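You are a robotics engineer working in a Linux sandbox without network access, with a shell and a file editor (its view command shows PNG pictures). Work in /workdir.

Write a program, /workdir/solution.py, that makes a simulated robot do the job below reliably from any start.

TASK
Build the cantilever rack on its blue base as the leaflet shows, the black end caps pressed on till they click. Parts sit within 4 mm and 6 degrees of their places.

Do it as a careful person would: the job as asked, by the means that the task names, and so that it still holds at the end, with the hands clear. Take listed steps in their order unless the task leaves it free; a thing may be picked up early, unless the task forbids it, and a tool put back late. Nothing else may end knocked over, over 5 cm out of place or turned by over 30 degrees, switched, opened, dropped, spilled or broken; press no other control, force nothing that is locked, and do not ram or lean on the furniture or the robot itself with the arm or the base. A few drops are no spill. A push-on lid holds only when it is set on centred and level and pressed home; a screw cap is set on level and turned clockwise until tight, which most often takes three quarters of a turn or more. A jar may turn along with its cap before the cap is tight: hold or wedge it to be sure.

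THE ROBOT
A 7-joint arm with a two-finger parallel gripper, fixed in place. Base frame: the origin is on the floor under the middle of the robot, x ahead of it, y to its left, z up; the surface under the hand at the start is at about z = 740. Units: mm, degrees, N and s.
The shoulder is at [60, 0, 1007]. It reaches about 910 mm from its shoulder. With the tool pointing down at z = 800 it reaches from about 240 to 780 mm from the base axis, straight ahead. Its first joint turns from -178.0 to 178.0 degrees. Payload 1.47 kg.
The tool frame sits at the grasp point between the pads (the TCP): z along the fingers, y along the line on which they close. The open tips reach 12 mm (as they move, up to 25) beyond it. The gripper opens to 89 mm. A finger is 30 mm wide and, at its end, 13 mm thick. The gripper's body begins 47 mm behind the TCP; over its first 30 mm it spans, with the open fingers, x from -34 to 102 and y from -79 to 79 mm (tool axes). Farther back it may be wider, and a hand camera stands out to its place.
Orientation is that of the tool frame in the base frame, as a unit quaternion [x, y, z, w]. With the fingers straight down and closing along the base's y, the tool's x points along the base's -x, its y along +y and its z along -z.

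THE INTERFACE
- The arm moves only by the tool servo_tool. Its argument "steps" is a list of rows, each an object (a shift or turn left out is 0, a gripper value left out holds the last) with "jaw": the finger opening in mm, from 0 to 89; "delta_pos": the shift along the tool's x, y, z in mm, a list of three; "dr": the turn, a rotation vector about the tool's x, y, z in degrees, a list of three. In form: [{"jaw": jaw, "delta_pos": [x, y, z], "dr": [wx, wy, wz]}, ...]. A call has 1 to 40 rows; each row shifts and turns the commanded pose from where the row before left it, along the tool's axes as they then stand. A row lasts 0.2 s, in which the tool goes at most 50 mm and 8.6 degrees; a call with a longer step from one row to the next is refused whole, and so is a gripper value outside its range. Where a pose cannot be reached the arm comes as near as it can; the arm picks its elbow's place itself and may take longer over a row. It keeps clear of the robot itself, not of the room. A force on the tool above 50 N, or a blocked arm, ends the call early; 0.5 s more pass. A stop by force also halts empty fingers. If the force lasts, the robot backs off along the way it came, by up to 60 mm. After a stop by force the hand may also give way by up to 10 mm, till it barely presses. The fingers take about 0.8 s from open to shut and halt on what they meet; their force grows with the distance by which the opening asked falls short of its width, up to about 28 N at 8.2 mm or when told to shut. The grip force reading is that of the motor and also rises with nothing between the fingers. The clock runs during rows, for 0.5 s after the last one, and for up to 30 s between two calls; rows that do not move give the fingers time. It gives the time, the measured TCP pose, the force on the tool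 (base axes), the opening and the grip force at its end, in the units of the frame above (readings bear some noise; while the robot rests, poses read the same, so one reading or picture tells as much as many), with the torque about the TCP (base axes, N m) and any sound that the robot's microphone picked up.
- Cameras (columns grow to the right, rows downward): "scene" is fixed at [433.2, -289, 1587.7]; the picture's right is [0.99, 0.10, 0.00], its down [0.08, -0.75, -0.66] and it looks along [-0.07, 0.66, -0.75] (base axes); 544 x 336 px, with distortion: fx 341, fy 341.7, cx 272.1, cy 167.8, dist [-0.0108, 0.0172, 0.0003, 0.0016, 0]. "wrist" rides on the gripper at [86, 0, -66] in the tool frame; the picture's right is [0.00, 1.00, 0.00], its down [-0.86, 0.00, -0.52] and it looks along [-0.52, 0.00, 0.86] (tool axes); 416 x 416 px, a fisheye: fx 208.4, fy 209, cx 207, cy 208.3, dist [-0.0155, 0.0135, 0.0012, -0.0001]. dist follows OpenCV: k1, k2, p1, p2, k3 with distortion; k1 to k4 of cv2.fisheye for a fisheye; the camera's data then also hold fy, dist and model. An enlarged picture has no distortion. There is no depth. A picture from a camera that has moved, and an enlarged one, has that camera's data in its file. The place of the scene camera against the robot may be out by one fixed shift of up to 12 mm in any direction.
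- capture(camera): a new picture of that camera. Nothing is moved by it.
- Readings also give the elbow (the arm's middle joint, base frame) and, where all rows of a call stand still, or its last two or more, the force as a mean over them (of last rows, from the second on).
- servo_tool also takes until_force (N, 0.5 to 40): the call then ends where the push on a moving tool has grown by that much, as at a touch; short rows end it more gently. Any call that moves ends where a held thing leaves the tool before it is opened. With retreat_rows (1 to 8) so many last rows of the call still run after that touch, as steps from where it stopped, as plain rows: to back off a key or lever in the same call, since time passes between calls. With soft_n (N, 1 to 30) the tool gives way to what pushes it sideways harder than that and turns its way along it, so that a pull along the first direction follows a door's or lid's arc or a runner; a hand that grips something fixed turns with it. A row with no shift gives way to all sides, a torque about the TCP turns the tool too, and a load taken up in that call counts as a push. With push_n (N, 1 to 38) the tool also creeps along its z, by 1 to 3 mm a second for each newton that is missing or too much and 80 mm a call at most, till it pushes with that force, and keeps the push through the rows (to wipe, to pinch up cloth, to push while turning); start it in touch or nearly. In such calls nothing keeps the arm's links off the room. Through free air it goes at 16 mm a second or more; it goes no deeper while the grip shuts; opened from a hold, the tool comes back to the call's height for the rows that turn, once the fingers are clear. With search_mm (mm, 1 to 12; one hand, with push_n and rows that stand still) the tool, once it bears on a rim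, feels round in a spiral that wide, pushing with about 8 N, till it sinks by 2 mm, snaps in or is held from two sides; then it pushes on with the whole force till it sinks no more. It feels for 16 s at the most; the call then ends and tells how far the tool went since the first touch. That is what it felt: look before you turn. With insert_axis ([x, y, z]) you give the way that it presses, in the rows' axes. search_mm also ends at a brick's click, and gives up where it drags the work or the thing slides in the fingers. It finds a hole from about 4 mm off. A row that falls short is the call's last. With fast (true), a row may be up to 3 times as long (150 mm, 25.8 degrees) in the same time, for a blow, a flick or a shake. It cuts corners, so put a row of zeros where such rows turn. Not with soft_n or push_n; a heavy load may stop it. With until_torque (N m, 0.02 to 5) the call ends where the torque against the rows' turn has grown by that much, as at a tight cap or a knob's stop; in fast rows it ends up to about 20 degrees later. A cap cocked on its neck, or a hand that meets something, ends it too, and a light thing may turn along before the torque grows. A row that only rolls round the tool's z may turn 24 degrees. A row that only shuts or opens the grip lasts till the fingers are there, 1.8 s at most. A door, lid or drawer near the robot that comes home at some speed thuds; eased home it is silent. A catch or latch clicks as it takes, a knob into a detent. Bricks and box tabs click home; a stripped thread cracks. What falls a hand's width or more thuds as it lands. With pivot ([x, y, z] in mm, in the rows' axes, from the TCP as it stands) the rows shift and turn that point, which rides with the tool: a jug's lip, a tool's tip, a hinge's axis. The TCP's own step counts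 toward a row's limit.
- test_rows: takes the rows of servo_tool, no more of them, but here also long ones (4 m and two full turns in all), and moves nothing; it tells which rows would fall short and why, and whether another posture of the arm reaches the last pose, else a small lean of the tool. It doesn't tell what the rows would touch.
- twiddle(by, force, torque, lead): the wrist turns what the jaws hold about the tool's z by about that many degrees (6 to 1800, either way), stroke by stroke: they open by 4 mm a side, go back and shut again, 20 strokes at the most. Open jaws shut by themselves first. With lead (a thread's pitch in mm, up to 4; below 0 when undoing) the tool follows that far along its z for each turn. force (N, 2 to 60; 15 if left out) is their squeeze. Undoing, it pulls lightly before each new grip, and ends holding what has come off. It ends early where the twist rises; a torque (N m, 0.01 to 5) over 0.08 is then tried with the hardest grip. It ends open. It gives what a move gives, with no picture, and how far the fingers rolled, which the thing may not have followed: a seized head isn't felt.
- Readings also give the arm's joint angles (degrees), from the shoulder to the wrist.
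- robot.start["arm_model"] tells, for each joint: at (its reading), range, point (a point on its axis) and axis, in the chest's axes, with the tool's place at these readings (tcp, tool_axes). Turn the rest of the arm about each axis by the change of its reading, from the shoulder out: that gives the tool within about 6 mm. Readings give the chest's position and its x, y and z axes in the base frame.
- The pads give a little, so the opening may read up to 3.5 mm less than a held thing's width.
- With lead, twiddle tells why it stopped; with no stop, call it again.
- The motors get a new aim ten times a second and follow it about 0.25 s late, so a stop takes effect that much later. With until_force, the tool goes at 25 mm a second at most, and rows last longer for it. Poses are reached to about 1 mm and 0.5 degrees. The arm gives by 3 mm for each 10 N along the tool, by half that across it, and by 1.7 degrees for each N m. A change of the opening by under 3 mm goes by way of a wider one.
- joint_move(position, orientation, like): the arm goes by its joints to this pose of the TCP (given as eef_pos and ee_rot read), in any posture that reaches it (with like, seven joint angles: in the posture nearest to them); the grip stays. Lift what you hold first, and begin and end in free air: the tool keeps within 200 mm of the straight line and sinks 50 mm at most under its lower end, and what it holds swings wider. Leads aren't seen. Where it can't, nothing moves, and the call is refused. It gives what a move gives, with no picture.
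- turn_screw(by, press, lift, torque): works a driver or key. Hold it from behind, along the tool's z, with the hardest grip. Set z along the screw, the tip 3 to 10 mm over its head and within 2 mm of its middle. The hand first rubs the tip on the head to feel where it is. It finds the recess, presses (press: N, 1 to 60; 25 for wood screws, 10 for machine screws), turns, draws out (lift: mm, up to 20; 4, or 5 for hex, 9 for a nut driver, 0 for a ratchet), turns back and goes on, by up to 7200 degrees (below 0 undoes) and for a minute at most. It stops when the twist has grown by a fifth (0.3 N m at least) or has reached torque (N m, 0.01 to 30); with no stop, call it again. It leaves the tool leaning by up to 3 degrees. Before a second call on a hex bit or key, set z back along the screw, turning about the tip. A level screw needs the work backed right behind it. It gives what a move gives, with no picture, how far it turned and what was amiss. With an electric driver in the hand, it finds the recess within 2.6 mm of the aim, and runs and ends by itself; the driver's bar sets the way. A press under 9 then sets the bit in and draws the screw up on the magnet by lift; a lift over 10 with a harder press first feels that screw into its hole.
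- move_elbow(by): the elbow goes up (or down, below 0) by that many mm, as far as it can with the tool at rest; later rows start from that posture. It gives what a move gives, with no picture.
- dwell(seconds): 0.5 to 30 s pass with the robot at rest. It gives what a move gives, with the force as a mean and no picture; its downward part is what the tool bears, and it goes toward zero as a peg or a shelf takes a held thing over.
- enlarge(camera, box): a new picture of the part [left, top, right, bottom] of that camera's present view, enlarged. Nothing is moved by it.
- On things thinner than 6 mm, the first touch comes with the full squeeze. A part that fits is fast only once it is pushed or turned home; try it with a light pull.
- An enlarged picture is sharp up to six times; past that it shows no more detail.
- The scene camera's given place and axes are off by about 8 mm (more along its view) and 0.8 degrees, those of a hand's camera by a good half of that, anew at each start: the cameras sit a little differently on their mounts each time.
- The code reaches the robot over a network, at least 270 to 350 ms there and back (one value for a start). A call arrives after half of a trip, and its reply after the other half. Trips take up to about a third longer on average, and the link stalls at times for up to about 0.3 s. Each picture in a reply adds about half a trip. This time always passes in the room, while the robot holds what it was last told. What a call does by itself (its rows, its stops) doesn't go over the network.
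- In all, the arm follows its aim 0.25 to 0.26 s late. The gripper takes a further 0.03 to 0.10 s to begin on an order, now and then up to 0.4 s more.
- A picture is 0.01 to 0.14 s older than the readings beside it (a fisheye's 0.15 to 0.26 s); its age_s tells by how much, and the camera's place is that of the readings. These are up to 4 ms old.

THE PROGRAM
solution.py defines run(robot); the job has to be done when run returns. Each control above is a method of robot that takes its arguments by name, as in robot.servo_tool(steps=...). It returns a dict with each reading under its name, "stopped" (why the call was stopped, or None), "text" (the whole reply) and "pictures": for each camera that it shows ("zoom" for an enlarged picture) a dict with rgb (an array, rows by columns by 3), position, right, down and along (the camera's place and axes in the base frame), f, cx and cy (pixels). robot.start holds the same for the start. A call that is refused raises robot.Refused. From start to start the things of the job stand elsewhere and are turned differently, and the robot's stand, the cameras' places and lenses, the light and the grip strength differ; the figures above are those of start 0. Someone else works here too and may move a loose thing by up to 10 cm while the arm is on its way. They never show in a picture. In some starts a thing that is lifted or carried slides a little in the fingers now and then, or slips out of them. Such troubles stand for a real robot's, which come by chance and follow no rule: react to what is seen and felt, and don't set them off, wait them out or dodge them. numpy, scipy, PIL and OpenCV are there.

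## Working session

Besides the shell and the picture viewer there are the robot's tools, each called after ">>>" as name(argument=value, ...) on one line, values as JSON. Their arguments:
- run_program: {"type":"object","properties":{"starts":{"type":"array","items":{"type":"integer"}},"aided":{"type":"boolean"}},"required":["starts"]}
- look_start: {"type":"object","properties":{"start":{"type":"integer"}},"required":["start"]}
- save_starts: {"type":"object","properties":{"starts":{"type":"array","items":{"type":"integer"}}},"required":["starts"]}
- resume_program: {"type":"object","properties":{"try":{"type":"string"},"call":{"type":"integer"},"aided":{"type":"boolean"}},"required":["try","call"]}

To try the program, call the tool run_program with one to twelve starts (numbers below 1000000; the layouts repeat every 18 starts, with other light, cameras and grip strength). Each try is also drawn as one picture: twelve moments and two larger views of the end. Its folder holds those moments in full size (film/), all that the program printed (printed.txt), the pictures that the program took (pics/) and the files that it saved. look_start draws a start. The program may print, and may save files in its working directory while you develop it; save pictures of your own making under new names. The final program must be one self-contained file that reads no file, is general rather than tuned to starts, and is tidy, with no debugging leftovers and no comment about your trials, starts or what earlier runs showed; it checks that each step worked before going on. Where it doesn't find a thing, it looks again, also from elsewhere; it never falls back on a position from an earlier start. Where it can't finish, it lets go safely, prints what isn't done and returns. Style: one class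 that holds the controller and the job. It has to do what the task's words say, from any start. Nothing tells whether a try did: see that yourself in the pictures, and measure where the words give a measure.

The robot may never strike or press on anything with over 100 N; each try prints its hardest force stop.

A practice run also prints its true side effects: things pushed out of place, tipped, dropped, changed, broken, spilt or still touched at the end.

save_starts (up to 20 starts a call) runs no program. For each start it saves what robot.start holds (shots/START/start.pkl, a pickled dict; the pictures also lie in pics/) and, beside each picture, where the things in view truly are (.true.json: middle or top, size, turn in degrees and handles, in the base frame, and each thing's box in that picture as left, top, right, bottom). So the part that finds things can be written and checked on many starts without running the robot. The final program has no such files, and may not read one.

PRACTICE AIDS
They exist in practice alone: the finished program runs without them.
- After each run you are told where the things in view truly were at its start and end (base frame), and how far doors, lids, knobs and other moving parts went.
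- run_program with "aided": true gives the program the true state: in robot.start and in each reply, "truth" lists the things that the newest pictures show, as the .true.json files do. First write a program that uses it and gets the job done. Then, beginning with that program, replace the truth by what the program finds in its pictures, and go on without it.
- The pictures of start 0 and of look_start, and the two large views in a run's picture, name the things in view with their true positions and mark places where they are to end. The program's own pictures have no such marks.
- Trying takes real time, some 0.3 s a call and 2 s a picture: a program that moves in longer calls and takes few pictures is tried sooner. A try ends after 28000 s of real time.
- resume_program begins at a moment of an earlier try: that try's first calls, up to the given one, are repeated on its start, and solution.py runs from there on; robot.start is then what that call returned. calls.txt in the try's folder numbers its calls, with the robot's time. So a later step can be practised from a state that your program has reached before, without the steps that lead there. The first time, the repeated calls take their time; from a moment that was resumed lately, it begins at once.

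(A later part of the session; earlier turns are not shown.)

```bash
cd /workdir/dev; cat src/h_move.py src/i_plan.py
```

```text
    # ------------------------------------------------------------ moving

    def call(self, control, **arguments):
        reply = getattr(self.robot, control)(**arguments)
        self.resting = control in ('dwell', 'enlarge')
        self.heard += str(reply.get('heard', ''))
        if 'eef_pos' in reply:
            self.reading = reply
            self.tool = frame(Rotation.from_quat(reply['ee_rot']).as_matrix(), reply['eef_pos'] - self.bias)
            self.carry_along()
            if self.held and (reply['finger_gap'] < 3 or 'left the tool' in str(reply['stopped'])):
                lost, self.held = self.held, None
                self.forget(lost)
                raise Stuck(f'the {lost.kind} slipped out of the fingers')
        return reply

    def forget(self, thing):
        """Strike a thing from what is known, and note its spot for another look."""
        self.things.remove(thing)
        self.doubts.append(thing.pose[:3, 3].copy())
        if thing.slot:
            thing.slot.part = None

    def doubt_near(self, boxes, reach, *without):
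        """Note the loose parts within reach of these boxes for another look, since they may be disturbed."""
        self.doubts += [thing.pose[:3, 3].copy() for thing in self.loose() if thing not in without
                        and clearance((thing.pose @ SHAPES[thing.kind].boxes)[None], boxes, reach)[0] < reach]

    def carry_along(self):
        if self.held:
            self.held.pose = self.tool @ self.grip

    @property
    def joints(self):
        return np.array(self.reading['joint angles'], float)

    def obstacles(self, *without):
        """The boxes of all that stands on the table and around it, but these things and what is held."""
        boxes = [self.scenery(self.held, *without)[0], [POLE, COLUMN], self.reserved]
        return np.concatenate(boxes + [leaflet.pose @ LEAFLET_BACK for leaflet in self.all_of('leaflet')])

    def free_space(self, joints, enough):
        """How near the arm, the hand and what it holds come to anything in each posture."""
        body = np.concatenate([HAND, fingers(self.reading['finger_gap'])]
                              + ([self.grip @ SHAPES[self.held.kind].boxes] if self.held else []))
        obstacles = np.concatenate([self.obstacles(), [GROUND]])
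        return np.minimum(clearance(tool_poses(joints)[:, None] @ body, obstacles, enough),
                          self.arm_space(joints, enough))

    def arm_space(self, joints, enough, *without):
        obstacles = np.concatenate([self.obstacles(*without), [GROUND]])
        return clearance(link_boxes(joints), obstacles[(obstacles != COLUMN).any((1, 2))], enough)

    def is_free(self, start, end):
        """Whether the way between two postures, straight in the joints, keeps well clear of everything."""
        share = np.linspace(0, 1, int(np.abs(end - start).max() / 2.5) + 3)
        joints = start + share[:, None] * (end - start)
        space = self.free_space(joints, 30)
        places = tool_poses(joints)[:, :3, 3]
        need = np.minimum(space[0] - 1 + 0.1 * np.linalg.norm(places - places[0], axis=1),
                          space[-1] - 1 + 0.1 * np.linalg.norm(places - places[-1], axis=1))
        return (space >= np.minimum(need, 25)).all()

    def exposure(self, joints):
        """How badly the held part would fare if it fell in each posture: from a height, or near the table's edge."""
        places = (tool_poses(joints) @ self.grip)[:, :3, 3]
        return (places[:, 2] - TABLE_Z) / 120 + np.clip(100 - self.inset(places), 0, 130) / 30

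    def waypoints(self, ends):
        """Postures that lie scattered above two postures and between them, and some with the arm drawn in."""
        near = ends[0] + np.r_[np.zeros(36), np.ones(36), self.random.random(40)][:, None] * (ends[1] - ends[0])
        poses = tool_poses(near)
        poses[72:, 2, 3] = tool_poses(ends)[:, 2, 3].min()
        for pose, offset in zip(poses, self.random.uniform((-200, -110, 10), (160, 110, 400), (len(near), 3))):
            pose[:3, 3] += turn(z=azimuth(pose[:3, 3]))[:3, :3] @ offset * self.random.uniform(0.25, 1)
        over, reached = solve_joints(poses, near, 7)
        tucked = ends[0] + self.random.integers(0, 3, (16, 7)) / 2 * (ends[1] - ends[0])
        tucked[:, 1:4:2] = self.random.uniform((-30, 60), (15, 120), (16, 2))
        nodes = np.vstack([over[reached & (np.abs(over - near).max(1) < 90)], tucked])
        return nodes[np.isfinite(awkwardness(nodes))]

    def route(self, goal, direct):
        """A short free way from here to the posture goal; with a part in the hand, a low one over the table."""
        ends = np.array([self.joints, goal])
        if direct and not self.held and self.is_free(*ends):
            return [goal]
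        nodes = self.waypoints(ends)
        space = self.free_space(nodes, 60)
        nodes, cramp = np.vstack([ends, nodes[space > 26]]), np.r_[0, 0, 60 - space[space > 26]]
        length = np.linalg.norm((nodes[:, None] - nodes) * (1, 1, 1, 1, 0.4, 0.4, 0.2), axis=2) + 20
        if self.held:
            middles = self.exposure((nodes[:, None] + nodes).reshape(-1, 7) / 2).reshape(length.shape)
            length *= 1 + (4 * middles + middles.diagonal() + middles.diagonal()[:, None]) / 6
        length += 20 + cramp + cramp[:, None]
        if not direct:
            length[0, 1] = length[1, 0] = np.inf
        free = set()
        for _ in range(400):
            distance, previous = dijkstra(length, indices=0, return_predecessors=True)
            if np.isinf(distance[1]):
                break
            way = [1]
            while way[0]:
                way.insert(0, previous[way[0]])
            for i, j in sorted(set(zip(way, way[1:])) - free, key=min):
                if not self.is_free(nodes[i], nodes[j]):
                    length[i, j] = length[j, i] = np.inf
                    break
                free.add((i, j))
            else:
                return list(nodes[way[1:]])
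        return []

    def swing_to(self, goal):
        """Move the joints straight to this posture, in legs that keep near the straight line."""
        start = self.joints
        span = np.abs(goal - start).max()
        places = tool_poses(start + np.linspace(0, 1, 9)[:, None] * (goal - start))[:, :3, 3]
        bulge = np.linalg.norm(places - np.linspace(places[0], places[-1], 9), axis=1).max()
        if bulge < 110 and places[:, 2].min() > places[[0, -1], 2].min() - 25 and span < 170:
            pose = tool_poses(goal[None])[0]
            try:
                return span < 0.3 or self.check(self.call(
                    'joint_move', position=pose[:3, 3].tolist(), like=goal.tolist(),
                    orientation=Rotation.from_matrix(pose[:3, :3]).as_quat().tolist()))
            except self.robot.Refused:
                if span < 30:
                    raise
        self.swing_to((start + goal) / 2)
        return self.swing_to(goal)

    def check(self, reply):
        """A move that was to be free and was stopped has met something that isn't known."""
        if reply['stopped']:
            self.doubts.append(self.tool[:3, 3].copy())
            raise Stuck(f"a move was stopped: {reply['stopped']}")

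    def travel(self, goal):
        """Go to this posture by a free way."""
        direct = True
        for _ in range(4):
            try:
                for joints in self.route(goal, direct):
                    self.swing_to(joints)
                    if (joints == goal).all():
                        return
            except self.robot.Refused:
                direct = False
        raise Stuck('there is no free way')

    def go(self, tool, like):
        """Bring the tool to this pose by a free way, in a posture like the given one."""
        joints, reached = solve_joints(tool[None], like[None])
        if not reached[0]:
            raise Stuck('a pose is out of reach')
        self.travel(joints[0])

    def glide(self, *poses, pace=40.0, **options):
        """Move the tool through these poses on straight lines, at pace mm a row, then let it come to rest."""
        rows, last = [], self.tool
        for pose in poses:
            step = difference(last, pose)
            count = int(max(np.linalg.norm(step[:3]) / pace, np.linalg.norm(step[3:]) / 7)) + 1
            for aim in [stepped(last, step * (k + 1) / count) for k in range(count)]:
                row = difference(last, aim).round(1)
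                rows.append({'delta_pos': row[:3].tolist(), 'dr': row[3:].tolist()})
                last = stepped(last, row)
        rows.append({})
        for first in range(0, len(rows), 40):
            reply = self.call('servo_tool', steps=rows[first:first + 40], **options)
            if reply['stopped']:
                break
        return reply

    def set_jaw(self, gap):
        return self.call('servo_tool', steps=[{'jaw': float(gap)}])

    # ------------------------------------------------------------ looking

    def photograph(self, points, least=26):
        """An enlarged picture of these points from where the hand is."""
        if not self.resting:
            self.call('dwell', seconds=0.5)
        lens = self.robot.start['pictures']['wrist']
        shown = np.isinf(ray_hits(self.mount[:3, 3], moved(inverse(self.tool), points), HAND[:3])).all(1)
        local = moved(inverse(self.tool @ self.mount), points[shown] if shown.any() else points)
        angle = np.arctan2(np.hypot(*local[:, :2].T), local[:, 2])
        pixels = unit(local[:, :2]) * angle[:, None] * lens['f'] + (lens['cx'], lens['cy'])
        half = np.clip(np.ptp(pixels, axis=0).max() / 2, least, 0.68 * lens['f'])
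        middle = np.clip((pixels.min(0) + pixels.max(0)) / 2, half, np.array(lens['rgb'].shape[1::-1]) - half)
        reply = self.call('enlarge', camera='wrist', box=np.r_[middle - half, middle + half].astype(int).tolist())
        view = self.make_view(reply['pictures']['zoom'], self.reading['finger_gap'])
        self.bias += 0.3 * (self.tool - view.tool)[:3, 3]
        self.tool = view.tool
        self.carry_along()
        return view

    def look(self, centre, reach, earlier=(), distances=(300, 380, 460), leans=(12, 24, 36), rolls=(0,), near=None):
        """Picture a disc from a free place, and from another side than the earlier views do."""
        poses, slants = [], []
        for distance, lean, heading, roll in product(distances, leans, range(0, 360, 30), rolls):
            back = (turn(z=heading) @ turn(y=lean))[:3, 2]
            place = centre + distance * back
            outward = turn(z=azimuth(place) + roll)[:3, 0]
            side = unit(np.cross(outward, back))
            axes = np.array([np.cross(back, side), side, -back]).T
            poses.append(frame(axes, place) @ turn(y=min(20, 2500 / reach + 3)) @ shift(*-CAMERA[:3, 3]))
            slants.append(np.r_[back, distance])
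        slants = np.array(slants)
        joints, cost = postures(np.array(poses))
        cost += slants[:, 3] / 150 + np.abs(joints - (self.joints if near is None else near)).max(1) / 90
        cost += 2 * (slants[:, 2] > np.cos(np.radians(min(leans) + 1)))
        for view in earlier:
            parallax = np.degrees(np.arccos(slants[:, :3] @ unit((view.tool @ CAMERA)[:3, 3] - centre) * 0.9999))
            cost += (np.maximum(45 - parallax, 0) / 18) ** 2
        tall = self.scenery(self.held)[0]
        tall = tall[box_distance(centre[None], tall)[0] > 25]
        if len(tall):
            hits = ray_hits(centre, centre + slants[:, :3], tall @ np.diag([1.2, 1.2, 1.2, 1]))
            cost += 5 * (hits.min(1) < slants[:, 3])
        good = np.flatnonzero(np.isfinite(cost))
        good = good[self.free_space(joints[good], 30) >= 30]
        for k in good[np.argsort(cost[good])][:4]:
            try:
                self.travel(joints[k])
            except Stuck:
                continue
            return [self.photograph(centre + reach * np.r_[np.eye(3)[:2], -np.eye(3)[:2]] @ unit(poses[k][:3, :3].T))]
        return []

    def look_round(self, centre, reach, sides, **options):
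        views = []
        for _ in range(sides):
            views += self.look(centre, reach, views, **options)
        return views

    # ------------------------------------------------------------ planning

    def loose(self, *kinds):
        return [thing for thing in self.things
                if thing.kind in (kinds or PARTS) and thing.slot is None and thing is not self.held]

    def rack(self):
        return [slot.part for step in self.steps for slot in step if slot.part]

    @staticmethod
    def site(pose, cost=0.0, way=WAY_DOWN, thing=None, slot=None, askew=0.0):
        """A pose at which a part is taken or left, its way there, and how much wider than usual the fingers open."""
        return Record(pose=pose, cost=cost, way=way, thing=thing, slot=slot, askew=askew)

    def is_clear(self, kind, pose, way, least, *without):
        """Whether a part has room on its way to this pose."""
        shifts = np.vstack([np.linspace(a, b, 5)[:-1] for a, b in zip(way, way[1:])])
        bodies = displaced(pose[None], shifts[None])[0][:, None] @ SHAPES[kind].boxes
        return clearance(bodies, self.obstacles(*without), least + 1).min() > least

    def sources(self, thing, askew):
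        """The sites at which a part can be taken: as it lies, or askew, so that the closing fingers turn it."""
        kind, pose = thing.kind, thing.pose
        cost = 2 * thing.tries + 25 * (not self.is_clear(kind, pose, WAY_DOWN, -3, thing))
        if kind == 'pin' and abs(pose[2, 2]) < 0.8:
            pose = pose @ turn(z=np.degrees(np.arctan2(pose[2, 1], pose[2, 0])))
        sites = [self.site(pose @ same, cost, thing=thing) for same in SYMMETRIES.get(kind, [turn()])]
        spine = pose @ SPINES[kind][0]
        if askew and abs(spine[2, 2]) < 0.8:
            reach = int(SHAPES[kind].reach / 35)
            for step, angle in product(range(-reach, reach + 1), (-40, -20, 20, 40)):
                middle = spine[:3, 3] + 28 * step * spine[:3, 2]
                turned = shift(*middle) @ turn(z=angle) @ shift(*-middle) @ pose
                sites.append(self.site(turned, cost + 4 + abs(angle) / 4, thing=thing, askew=abs(angle)))
        return sites

    def goals(self, slots):
        sites = []
        for slot in slots:
            seat = seat_of(slot)
            if self.is_clear(slot.kind, seat, way_in(slot.kind, seat), -1, *self.rack()):
                sites += [self.site(seat @ same, slot.misses, way_in(slot.kind, seat), slot=slot)
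                          for same in SYMMETRIES.get(slot.kind, [turn()])]
        return sites

    def inset(self, points):
        """How far these points lie within the table's edge."""
        return -box_distance(points.reshape(-1, 3) * (1, 1, 0) + TABLE_Z * UP, self.table.top[None]).reshape(points.shape[:-1])

    def roominess(self, points, reach, *without):
        """More for spots that have room for a thing, are easy to reach and lie far from anything tall."""
        boxes = np.concatenate([self.obstacles(*without), [self.steps[0][0].part.pose @ RACK_ROOM]])
        distance = box_distance(points, boxes)
        tall = moved(boxes, CORNERS)[:, :, 2].max(1) > TABLE_Z + 90
        return (np.minimum(np.minimum(distance.min(1), self.inset(points) - 25), reach + 40)
                + 0.2 * np.minimum(distance[:, tall].min(1), 250) - 0.4 * np.maximum(np.abs(radius(points) - 460) - 70, 0))

    def free_spots(self, reach, count):
        """The roomiest spots of the table, each with a cost for what it lacks against the best one."""
        cells = self.table.cells[::3, ::3].reshape(-1, 3)
        merit, spots = self.roominess(cells, reach), []
        best = merit.max()
        for _ in range(count):
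            spots.append((cells[merit.argmax()], min((best - merit.max()) / 20, 4)))
            merit[np.linalg.norm(cells - spots[-1][0], axis=1) < 100] = -np.inf
        return spots

    def stations(self, kind, rests=None):
        """Sites on free spots of the table at which a part can be set down. Long parts fit fewer of the spots."""
        form = SHAPES[kind]
        spots = self.free_spots(min(form.reach, 70), 12 if form.reach > 100 else 5)
        sites = []
        for (spot, lack), (rest, cost), heading in product(spots, rests or RESTS[kind], range(0, 360, 30)):
            pose = turn(z=azimuth(spot) + heading) @ rest
            pose[:3, 3] = spot - UP * moved(pose, form.vertices)[:, 2].min()
            sites.append(self.site(pose, cost + lack))
        bodies = np.array([site.pose for site in sites])[:, None] @ form.boxes
        inset = self.inset(moved(bodies, CORNERS)).min((1, 2))
        room = clearance(bodies, self.obstacles(), 25)
        return [site for site, free, gap in zip(sites, room, inset) if free > 20 and gap > 35]

    def drops(self, thing):
        """Sites at which a part can be let go just as it is turned now, on the table or a little above it."""
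        return [self.site(shift(z=z) @ site.pose, site.cost + DROP + z / 2)
                for site in self.stations(thing.kind, [(frame(thing.pose[:3, :3]), 0)]) for z in (0, 6, 14)]

    def access(self, sites, grasps, widths):
        """What it costs to have the hand at each site with its grasp and width, and the arm's posture there."""
        tools = np.array([site.pose for site in sites]) @ grasps
        gaps = np.minimum(widths + PLAY + [site.askew for site in sites], WIDE_OPEN)
        sizes, which = np.unique(np.c_[gaps, gaps - widths], axis=0, return_inverse=True)
        hands = np.array([fingers(gap, stroke) for gap, stroke in sizes])[which]
        cost, joints = np.zeros(len(sites)), np.zeros((len(sites), 7))
        ways = np.array([site.way for site in sites])
        back = standoff(tools)[:, :3, 3] - tools[:, :3, 3]
        inward = -40 * tools[:, :3, 2]
        path = displaced(tools, np.stack([ways[:, 2], ways[:, 1] / 2, ways[:, 1], ways[:, :2].mean(1), ways[:, 0],
                                          inward / 2, inward, back], axis=1))
        for thing in dict.fromkeys(site.thing for site in sites):
            solid = np.concatenate([self.obstacles(thing), [GROUND]])
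            todo = np.flatnonzero([site.thing is thing for site in sites])
            for stages, (body, least, enough) in product((slice(1), slice(1, None)), ((hands, 1.2, 4), (HAND, 2, 16))):
                bodies = path[todo, stages, None] @ (HAND if body is HAND else body[todo, None])
                gap = clearance(bodies.reshape(len(todo), np.prod(bodies.shape[1:3]), 4, 4), solid, enough)
                cost[todo] += np.where(gap > least, enough / 7 * ((enough - gap) / (enough - least)) ** 2, np.inf)
                todo = todo[gap > least]
            todo = todo[[sites[k].askew > 0 for k in todo]]
            if len(todo):
                bodies = tools[todo, None] @ np.array([np.r_[fingers(gap), HAND] for gap in gaps[todo]])
                cost[todo[clearance(bodies, thing.pose @ SHAPES[thing.kind].boxes, 2) < 1.5]] = np.inf
        todo = np.flatnonzero(np.isfinite(cost))
        joints[todo], price = postures(tools[todo])
        cost[todo] += price / 2
        for stage in (0, 4, 7):
            todo = np.flatnonzero(np.isfinite(cost))
            there, reached = solve_joints(path[todo, stage], joints[todo], 5)
            reached &= (np.abs(there - joints[todo]).max(1, initial=0) < 50) & (self.arm_space(there, 15) > 12)
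            cost[todo] += np.where(reached, awkwardness(there) / 6, np.inf)
        return cost, joints

    def basic_costs(self, sites, grasps, widths, touches):
        """What each site costs with each grasp before any obstacle but the table is heeded."""
        poses = np.array([site.pose for site in sites])
        sizes, which = np.unique(widths, return_inverse=True)
        tips = np.array([fingers(width + PLAY)[:2] for width in sizes])[which]
        ends = np.concatenate([grasps[:, None] @ tips, grasps[:, None] @ HAND[1:5]], axis=1)
        corners = moved(ends, CORNERS).reshape(-1, 3).astype(np.float32)
        ups, up = np.unique(poses[:, 2, :3].round(4), axis=0, return_inverse=True)
        lowest = np.array([(corners @ row).reshape(len(grasps), -1).min(1) for row in ups])[up] + poses[:, 2, 3:]
        slant = np.degrees(np.arccos(np.clip(-poses[:, 2, :3] @ grasps[:, :3, 2].T, -1, 1)))
        cost = np.array([site.cost for site in sites])[:, None] + (slant / 60) ** 2
        for row, site in zip(cost, sites):
            if site.askew:
                row[np.linalg.norm(moved(site.pose - site.thing.pose, touches), axis=1) > 7] = np.inf
        return np.where((lowest > TABLE_Z + 1.2) & (slant < 97), cost, np.inf)

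    def plan(self, kind, sources, stations, goals):
        """The first move of the cheapest chain that brings a part from the hand or from a source to a goal.

        A link of the chain is a site and a grasp. Links start with a guessed cost, and those on the most
        promising chains are worked out until a whole chain is known.
        """
        if not goals or not (sources or self.held):
            return None
        grasps, widths, touches, quality = GRASPS[kind]
        if self.held:
            grasps, widths, quality = np.r_[grasps, [inverse(self.grip)]], np.r_[widths, self.width], np.r_[quality, 0]
        sites = sources + stations + goals
        start, via, end = np.split(np.arange(len(sites)), np.cumsum([len(sources), len(stations)]))
        basic = self.basic_costs(sites, grasps, widths, touches) + quality
        for row, site in zip(basic, sources):
            for failed in self.failed[kind]:
                row += 4 * ((np.abs(site.pose @ grasps - site.thing.pose @ failed) @ (30, 30, 30, 1)).max(1) < 20)
        if self.held and self.held.tries > 1:
            basic[end, -1] += 10 * self.held.tries
        cost, known, joints = basic + 2.5, np.zeros(basic.shape, bool), {}
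        while True:
            taken = np.r_[np.full(len(grasps) - 1, np.inf), 0] if self.held else cost[start].min(0)
            before, after = [taken], [cost[end].min(0)]
            for reach in (before, after) * 3:
                rest = (cost[via] + reach[-1]).min(1, keepdims=True) + 3
                reach.append(np.minimum(reach[-1], (cost[via] + rest).min(0, initial=np.inf)))
            through = cost.copy()
            through[start] += after[-1]
            through[end] += before[-1]
            through[via] += 3 + np.minimum(before[-1] + (cost[via] + after[-1]).min(1, keepdims=True),
                                           after[-1] + (cost[via] + before[-1]).min(1, keepdims=True))
            total = (before[-1] + after[0]).min()
            if np.isinf(total):
                return None
            if not (~known & (through < total + 1e-6)).any():
                break
            order = np.argsort(np.where(known, np.inf, through), axis=None)[:250 + known.sum() // 4]
            i, j = np.unravel_index(order[(~known & np.isfinite(through)).ravel()[order]], cost.shape)
            price, posture = self.access([sites[k] for k in i], grasps[j], widths[j])
            cost[i, j], known[i, j] = basic[i, j] + price, True
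            joints.update(zip(zip(i, j), posture))
        if self.held:
            j = len(grasps) - 1
            i = np.r_[via, end][through[np.r_[via, end], j].argmin()]
        else:
            i, j = np.unravel_index(through[start].argmin(), cost[start].shape)
        return Record(site=sites[i], grasp=grasps[j], width=widths[j], joints=joints[i, j], cost=total)

    def plan_from(self, things, stations, goals):
        """A plan for one of these loose parts; the hand stands askew to it only if it can't be had otherwise."""
        for askew in (False, True) if things else ():
            move = self.plan(things[0].kind, [site for thing in things for site in self.sources(thing, askew)],
                             stations, goals)
            if move:
                return move
        return None

    def plan_aside(self, thing):
        """A plan for taking a part to a free spot."""
        return self.plan_from([thing], [], self.stations(thing.kind) + self.drops(thing))

    def tracks(self, thing):
        """The strokes by which a part can be pushed freely towards the open, each with its gain in room."""
        form, pose = SHAPES[thing.kind], thing.pose
        middle, solid = moved(pose, form.centre[None])[0], self.obstacles(thing)
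        least = min(clearance((shift(z=3) @ pose @ form.boxes)[None], solid, 0)[0], 0) - 1
        tracks = []
        for heading in range(0, 360, 10):
            strokes = np.arange(10, 91, 10)[:, None] * turn(z=heading)[:3, 0]
            free = clearance(displaced(pose[None], strokes[None] + 3 * UP)[0][:, None] @ form.boxes, solid, 0) > least
            free &= self.inset(middle + strokes) > min(self.inset(middle) - 2, 45)
            strokes = strokes[:free.cumprod().sum()][2::3]
            room = self.roominess(np.vstack([middle, middle + strokes]), form.reach, thing)
            tracks += [(heading, stroke, gain) for stroke, gain in zip(strokes, room[1:] - room[0]) if gain > -20]
        return tracks

    def plan_push(self, thing):
        """A plan for pushing a part towards the open with the shut fingertips, chosen among random tries."""
        form, pose = SHAPES[thing.kind], thing.pose
        tracks = self.tracks(thing)
        if not tracks or self.pushes > 12:
            return None
        middle, tips = moved(pose, form.centre[None])[0], fingers(0)[:4]
        foot = moved(pose, form.vertices)[:, 2].min()
        sites, tools = [], []
        for heading, stroke, gain in (tracks[k] for k in self.random.integers(len(tracks), size=5000)):
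            lean, side, aside, height = self.random.uniform((0, 0, -18, foot + 2), (60, 360, 18, max(middle[2], foot + 5)))
            roll = 90 * self.random.integers(4)
            tool = turn(z=side) @ turn(y=lean) @ turn(z=roll - side) @ turn(x=180) @ shift(z=-fingertip(0))
            lowest = moved(tool @ tips, CORNERS)[..., 2].min()
            tools.append(shift(*middle[:2], height - lowest) @ turn(z=heading) @ shift(y=aside) @ tool)
            cost = (lean / 30) ** 2 + (roll % 180 == 0) + abs(aside) / 6 + (height - foot) / 6 - gain / 8
            sites.append(self.site(pose, cost, np.array([stroke + 40 * UP, stroke, 0 * UP]), thing))
        backs = unit(np.array([site.way[1] for site in sites]))[:, None] * np.arange(-form.reach - 35, 9, 3)[:, None]
        tools = displaced(np.array(tools), backs)
        size = halves(form.boxes[0])
        core = pose @ form.boxes[:1] @ np.diag(np.r_[(size - size.min() + 0.5) / size, 1])
        good = clearance((tools[:, :, None] @ tips).reshape(len(sites), -1, 4, 4), core, 0) < -1.5
        gaps = clearance(tools.reshape(-1, 1, 4, 4) @ tips, pose @ form.boxes, 3).reshape(len(sites), -1)
        tools = tools[np.arange(len(sites)), (gaps < 2).argmax(1) - 1]
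        for back in (0, 20, 40):
            good &= clearance(tools[:, None] @ shift(z=-back) @ np.r_[fingers(0), HAND], pose @ form.boxes, 2) > 1.5
        prices = np.where(good, [site.cost for site in sites], np.inf)
        for some in np.array_split(np.argsort(prices)[:good.sum()], 5) if good.sum() > 4 else ():
            grasps = inverse(pose) @ tools[some]
            cost, joints = self.access([sites[k] for k in some], grasps, np.full(len(some), -PLAY))
            k = np.argmin(cost + prices[some])
            if np.isfinite(cost[k]):
                return Record(site=sites[some[k]], grasp=grasps[k], width=-PLAY, joints=joints[k], cost=cost[k])
        return None
```

```bash
cd /workdir/dev; cat src/j_act.py
```

```text
    # ------------------------------------------------------------ measuring

    def outline_of(self, thing, margin):
        """Points round a thing that a picture of it has to take in."""
        return (moved(thing.pose, SHAPES[thing.kind].edge[::5])[:, None] + margin * CORNERS).reshape(-1, 3)

    def confirm(self, thing, views):
        """Fit a loose part anew to these close views, and tell whether each of them shows it there."""
        kind = thing.kind
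        sights = self.sights(views, kind, thing.pose, thing)
        labels = self.unclaimed(views, SHAPES[kind].colours[0], thing)
        pose = self.appraise(kind, thing.pose, sights, labels, (6, 4), thing).pose
        best = self.best_variant(kind, pose, sights, labels, thing)
        pose = best.pose
        if kind in ('upright', 'pin', 'cap') and abs(pose[2, 2]) > 0.995:
            pose = frame(position=pose[:3, 3]) @ turn(*np.degrees(np.cross(pose[:3, 2], UP * np.sign(pose[2, 2])))) @ frame(pose[:3, :3])
            pose = self.fit(kind, pose, sights, (2, 1.5), firmness((3, 3, 3, 0.01, 0.01, 5)))[0]
        if kind == 'pin':
            pose = pose @ turn(z=-difference(thing.pose, pose)[5])
        area, right, _ = self.coverage(kind, pose, sights, labels).T
        LOG('confirm', kind, difference(thing.pose, pose), round(best.share, 2), right / (area + 1), TRUTH(kind, pose))
        strict = 0.6 if any(np.linalg.norm(spot - pose[:3, 3]) < 8 for spot in self.rejected) else 1
        if best.share < 0.45 * strict or (right < 0.55 * strict * area - 20).any():
            self.rejected.append(thing.pose[:3, 3])
            return False
        thing.pose = pose
        return True

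    def refine_near(self, spot, views, *without):
        """Correct the poses of what lies close to a spot, where these views show it well."""
        for thing in self.things:
            boxes = thing.pose @ SHAPES[thing.kind].boxes
            if thing not in without and not thing.slot and thing.kind != 'leaflet' and box_distance(spot[None], boxes).min() < 55:
                sights = self.sights(views, thing.kind, thing.pose, thing)
                holds = FLAT if thing.kind not in PARTS else firmness((1, 1, 1, 1, 1, 1))
                pose, share = self.fit(thing.kind, thing.pose, sights, (4, 3, 2), holds)
                if share > 0.6 and len(sights) > 1:
                    thing.pose = pose

    def measure_grip(self, beside=np.zeros((0, 3))):
        """Picture the held part and fit how it sits between the pads; gives the view, and whether it has slid."""
        kind, form = self.held.kind, SHAPES[self.held.kind]
        view = self.photograph(np.vstack([self.outline_of(self.held, 14), beside]))
        eye = view.tool @ self.mount
        votes = np.float32(VOTES[form.colours[0]])
        votes[[OTHER, WOOD, BLACK]] = -0.2, -0.2, 1 if kind == 'cap' else -0.1
        votes = votes[view.label]
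        votes[outline_mask(view, eye, view.hand[:-2], 0) & (view.label == BLACK)] = 0 if kind == 'cap' else -0.3
        maps = [*edge_maps(view), votes, np.float32(~outline_mask(view, eye, view.hand[-2:], 2))]

        def climb(slides, stages, price):
            for spread, count, tolerance in stages:
                children = np.repeat(slides, count, axis=0)
                slides = np.vstack([np.zeros(4), slides, self.random.normal(children, spread)])
                merits = grip_merits(form, view, inverse(self.mount) @ slid(self.firm_grip, slides), maps, tolerance)
                merits -= price * np.linalg.norm(slides * (1, 3, 1, 0.7), axis=1)
                slides = slides[np.argsort(-merits)[:20]]
            return slides[0], merits.max()

        def refine(grip):
            holds = firmness((0.4, 0.3, 0.4, 0.3, 0.3, 0.3), inverse(grip) @ PINCH)
            sights = self.sights([view], kind, view.tool @ grip, self.held)
            pose, share = self.fit(kind, view.tool @ grip, sights, (2, 1.5), holds)
            return inverse(view.tool) @ pose, share

        _, firm = climb(np.zeros((1, 4)), [((0.6, 0.3, 0.6, 0.4), 100, 0.3)], 0.03)
        grip, share = refine(self.firm_grip)
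        has_slid = False
        for spread in (6, 14):
            slide, merit = climb(np.outer((-35, -12, 0, 12, 35), (0, 0, 0, 1)),
                                 [((spread, 0, spread, 9), 70 * spread, 1.8), ((1.5, 0.2, 1.5, 1.5), 30, 0.9),
                                  ((0.7, 0.2, 0.7, 0.7), 30, 0.3), ((0.4, 0.2, 0.4, 0.4), 20, 0.3)], 0.05 / spread)
            if merit > firm + 0.13 and np.linalg.norm(slide) > 2.5:
                new_grip, new_share = refine(slid(self.firm_grip, slide[None])[0])
                LOG('shares', round(share, 2), round(new_share, 2))
                clearly = np.linalg.norm(slide) > 5 and new_share > max(share + 0.1, 0.4 if merit > firm + 0.3 else 0.55)
                has_slid = clearly or (kind != 'upright' and spread == 6 and new_share >= SHOWN[kind])
            if has_slid or share >= SHOWN[kind]:
                break
        if has_slid:
            self.firm_grip, grip, share = slid(self.firm_grip, slide[None])[0], new_grip, new_share
        self.grip = grip if share > 0.45 else self.firm_grip
        self.held.unsure = share < SHOWN[kind] and max(firm, merit * has_slid) < 0.6
        self.carry_along()
        LOG('grip', kind, 'SLID' * int(has_slid), slide, '%.2f %.2f %.2f' % (firm, merit, share), TRUTH(kind, self.held.pose, view.tool))
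        return view, has_slid

    def move_in_rack(self, thing, pose):
        """Give a part of the rack a new pose, and move along all that it bears."""
        slots = [slot for step in self.steps[1:] for slot in step if slot.part and slot.part is not thing]
        offsets = [inverse(seat_of(slot)) @ slot.part.pose for slot in slots]
        thing.pose = pose
        for slot, offset in zip(slots, offsets):
            slot.part.pose = seat_of(slot) @ offset

    def measure_bearers(self, slot, views):
        """Correct the poses of the parts that bear a place, and tell whether they are seen about where they were."""
        seen = False
        for thing in [bearer.part for bearer, _ in slot.seats]:
            sights = self.sights(views, thing.kind, thing.pose, thing)
            pose, share = self.fit(thing.kind, thing.pose, sights, (4, 3, 2, 1.5), rack_play(thing.kind))
            LOG('bearer', thing.kind, difference(thing.pose, pose), round(share, 2), TRUTH(thing.kind, pose))
            if share > 0.4:
                self.move_in_rack(thing, pose)
                seen = True
        return seen

    # ------------------------------------------------------------ handling

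    def opening(self, tool, width, *without):
        """The widest of a few openings at which the fingers have room at this pose."""
        gaps = np.minimum(width + np.array([24, 16, PLAY]), WIDE_OPEN)
        room = clearance(tool @ np.array([fingers(gap) for gap in gaps]), self.obstacles(*without), 5)
        return gaps[np.argmax(room >= min(room[-1], 4))]

    def trim(self, tool, point):
        """Bring the hand to this pose more closely than one move does, above all this point of its frame."""
        for left in (3, 2, 1, 0):
            error = (tool - self.tool)[:3] @ np.r_[point, 1]
            twist = difference(self.tool, tool)[3:]
            if (np.linalg.norm(error) < 1.2 - 0.15 * left and np.abs(twist).max() < 0.7 - 0.12 * left) or not left:
                break
            self.glide(shift(*0.75 * error) @ self.tool @ shift(*point) @ turn(*0.75 * twist) @ shift(*-point))
        LOG('trim', 3 - left, error, twist)

    def take(self, move):
        """Look at the part from two sides and pick it up; or only note where it is, if it isn't as it was."""
        site, thing = move.site, move.site.thing
        before, tool = thing.pose, site.pose @ move.grasp
        thing.tries += 0.25
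        self.set_jaw(self.opening(tool, move.width + site.askew, thing) if move.width > 0 else 0)
        views = self.look(before[:3, 3], SHAPES[thing.kind].reach + 20, [Record(tool=standoff(tool))],
                          distances=(230, 300, 380), leans=(28, 40), near=move.joints)
        if self.is_gone(thing, views, 1):
            return self.forget(thing)
        try:
            self.go(standoff(tool), move.joints)
        except Stuck:
            self.failed[thing.kind].append(inverse(thing.pose) @ tool)
            raise
        views.append(self.photograph(self.outline_of(thing, 15)))
        if not self.confirm(thing, views):
            return self.forget(thing)
        change = difference(before, thing.pose)
        site.pose = thing.pose @ inverse(before) @ site.pose
        tool = site.pose @ move.grasp
        self.refine_near(tool[:3, 3], views, thing)
        cramped = np.isinf(self.access([site], move.grasp[None], np.array([move.width]))[0][0])
        if np.linalg.norm(change[:3]) > 5 or np.linalg.norm(change[3:]) > 8 or (cramped and thing.tries % 1 < 0.5):
            return None
        return self.grasp(thing, tool, move) if move.width > 0 else self.push(thing, tool, site.way[1])

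    def push(self, thing, tool, stroke):
        """Set the shut fingertips behind a part and push it along the table."""
        self.pushes += 1
        if not self.glide(tool @ shift(z=-40), tool, until_force=6)['stopped']:
            self.glide(shift(*stroke) @ tool, pace=5, until_force=8)
        thing.pose = shift(*(self.tool - tool)[:2, 3]) @ thing.pose
        self.glide(shift(*-3 * unit(stroke)) @ self.tool, shift(*-3 * unit(stroke) + 60 * UP) @ self.tool, pace=15)
        self.forget(thing)

    def grasp(self, thing, tool, move):
        """Go in to a part, shut the fingers on it and lift it."""
        thing.tries += 1
        self.failed[thing.kind].append(inverse(thing.pose) @ tool)
        self.doubt_near(np.concatenate([thing.pose @ SHAPES[thing.kind].boxes, tool @ fingers(move.width + PLAY)]), 3, thing)
        try:
            self.glide(tool @ shift(z=-40), tool, until_force=8)
            if np.linalg.norm(difference(self.tool, tool)[:3]) > 5:
                raise Stuck(f'the fingers met something on their way to the {thing.kind}')
            self.trim(tool, np.zeros(3))
            miss = difference(self.tool, tool)
            gap = self.set_jaw(0)['finger_gap']
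            LOG('took', miss, gap, self.reading['gripper_force'])
            if gap < 3:
                self.rejected.append(thing.pose[:3, 3])
                self.forget(thing)
            if not -3.5 < gap - move.width < 2 + move.site.askew:
                raise Stuck(f'the fingers shut at {gap:.0f} mm on the {thing.kind}')
            self.held, self.width = thing, move.width
            self.grip = self.firm_grip = shift(miss[0], 0, miss[2]) @ turn(y=miss[4]) @ inverse(move.grasp)
            if self.glide(shift(z=30) @ self.tool, until_force=16)['stopped']:
                self.glide(tool, until_force=8)
                raise Stuck(f'the {thing.kind} is caught')
        except Stuck:
            self.let_go(move.width + move.site.askew, thing)
            raise
        thing.tries = 0
        self.glide(shift(z=30) @ self.tool, until_force=16)
        self.measure_grip()

    def let_go(self, width, thing):
        """Open the fingers and draw the hand back."""
        self.held = None
        self.set_jaw(self.opening(self.tool, width, thing))
        self.glide(self.tool @ shift(z=-40), standoff(self.tool), pace=20)

    def set_down(self, move):
        """Stand or lay the held part on the table."""
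        thing, pose = self.held, move.site.pose
        self.go(shift(z=60) @ pose @ inverse(self.grip), move.joints)
        was_unsure = thing.unsure
        if self.measure_grip()[1] or (was_unsure and not thing.unsure):
            return
        tool = pose @ inverse(self.grip)
        if not self.glide(shift(z=25) @ tool, pace=20, until_force=10)['stopped']:
            self.glide(shift(z=-5 - 25 * thing.unsure) @ tool, pace=3, until_force=3)
        LOG('down', difference(pose, thing.pose), self.reading['force'])
        thing.pose, thing.tries, thing.stays = shift(*(thing.pose - pose)[:2, 3]) @ pose, 0, True
        self.errands = [errand for errand in self.errands if errand is not thing]
        self.let_go(self.width, thing)
        if move.site.cost >= DROP or thing.unsure:
            self.forget(thing)

    def put_away(self):
        """Set the held part down in a way in which it rests well, or else as it is held."""
        kind = self.held.kind
        move = self.plan(kind, [], [], self.stations(kind) + self.drops(self.held))
        if not move:
            raise Stuck(f'there is no room to set the {kind} down')
        self.set_down(move)

    def empty_hand(self):
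        for _ in range(5):
            if self.held:
                self.put_away()

    def fit_in(self, move):
        """Feed the held part into its place, or draw it back if it doesn't go home."""
        thing, slot = self.held, move.site.slot
        kind, same = thing.kind, inverse(seat_of(slot)) @ move.site.pose
        slot.misses += 1
        self.go(shift(*move.site.way[0]) @ move.site.pose @ inverse(self.grip), move.joints)
        view, has_slid = self.measure_grip(moved(move.site.pose, SHAPES[kind].corners))
        if has_slid or thing.unsure:
            slot.misses -= 1
            return
        if not self.measure_bearers(slot, [view]) and slot.misses % 2:
            self.inspect([bearer.part for bearer, _ in slot.seats])
            return
        seat = seat_of(slot) @ same
        tools = [shift(*offset) @ seat @ inverse(self.grip) for offset in way_in(kind, seat)]
        self.check(self.glide(*tools[:2], pace=12))
        self.trim(tools[1], moved(self.grip @ inverse(same), np.array([TIPS[kind]]))[0])
        if not self.feed(seat):
            thing.tries += 1
            self.glide(tools[1], pace=6, until_force=20)
            self.glide(*tools[1::-1], pace=12)
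            raise Stuck(f'the {kind} did not go home')
        thing.slot, slot.part, thing.pose = slot, thing, seat @ inverse(same)
        self.failed[kind].clear()
        self.let_go(self.width, thing)
        if 'pop' in self.heard.split('snap')[-1]:
            self.unseat(thing)
        elif not self.is_seated(thing, [self.photograph(self.outline_of(thing, 20))]):
            self.examine(thing)

    def feed(self, seat):
        """Push the held part from the mouth of its place to its seat, feeling for the way where it catches."""
        kind, down = self.held.kind, -seat[:3, 2]
        axis = (down @ self.tool[:3, :3]).tolist()

        def short():
            return moved(inverse(seat) @ self.held.pose - np.eye(4), SHAPES[kind].corners)[:, 2].max()

        self.heard = ''
        slack = 4.5 if kind == 'upright' else 2
        for force in (7, 12, 18):
            reply = self.glide(shift(*down * (short() + 11)) @ self.tool, pace=4, until_force=force)
            LOG('in', difference(seat, self.held.pose), self.reading['force'], str(reply['stopped'])[:18], self.heard)
            before = short()
            if before > slack and reply['stopped'] and 'snap' not in self.heard:
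                self.call('servo_tool', steps=[{}] * 3, push_n=12, search_mm=4 if before > DEPTHS[kind] - 6 else 2,
                          insert_axis=axis)
                LOG('felt', difference(seat, self.held.pose), self.reading['force'], str(self.reading['stopped'])[:70], self.heard)
            if kind == 'cap' and 'snap' in self.heard:
                return True
            if not reply['stopped'] or short() < -7:
                return False
            if kind != 'cap' and short() < slack:
                return True
            if short() > max(before - 3, 4.5):
                return kind == 'upright' and short() < 20
        return kind != 'cap' and short() < 3.5
```

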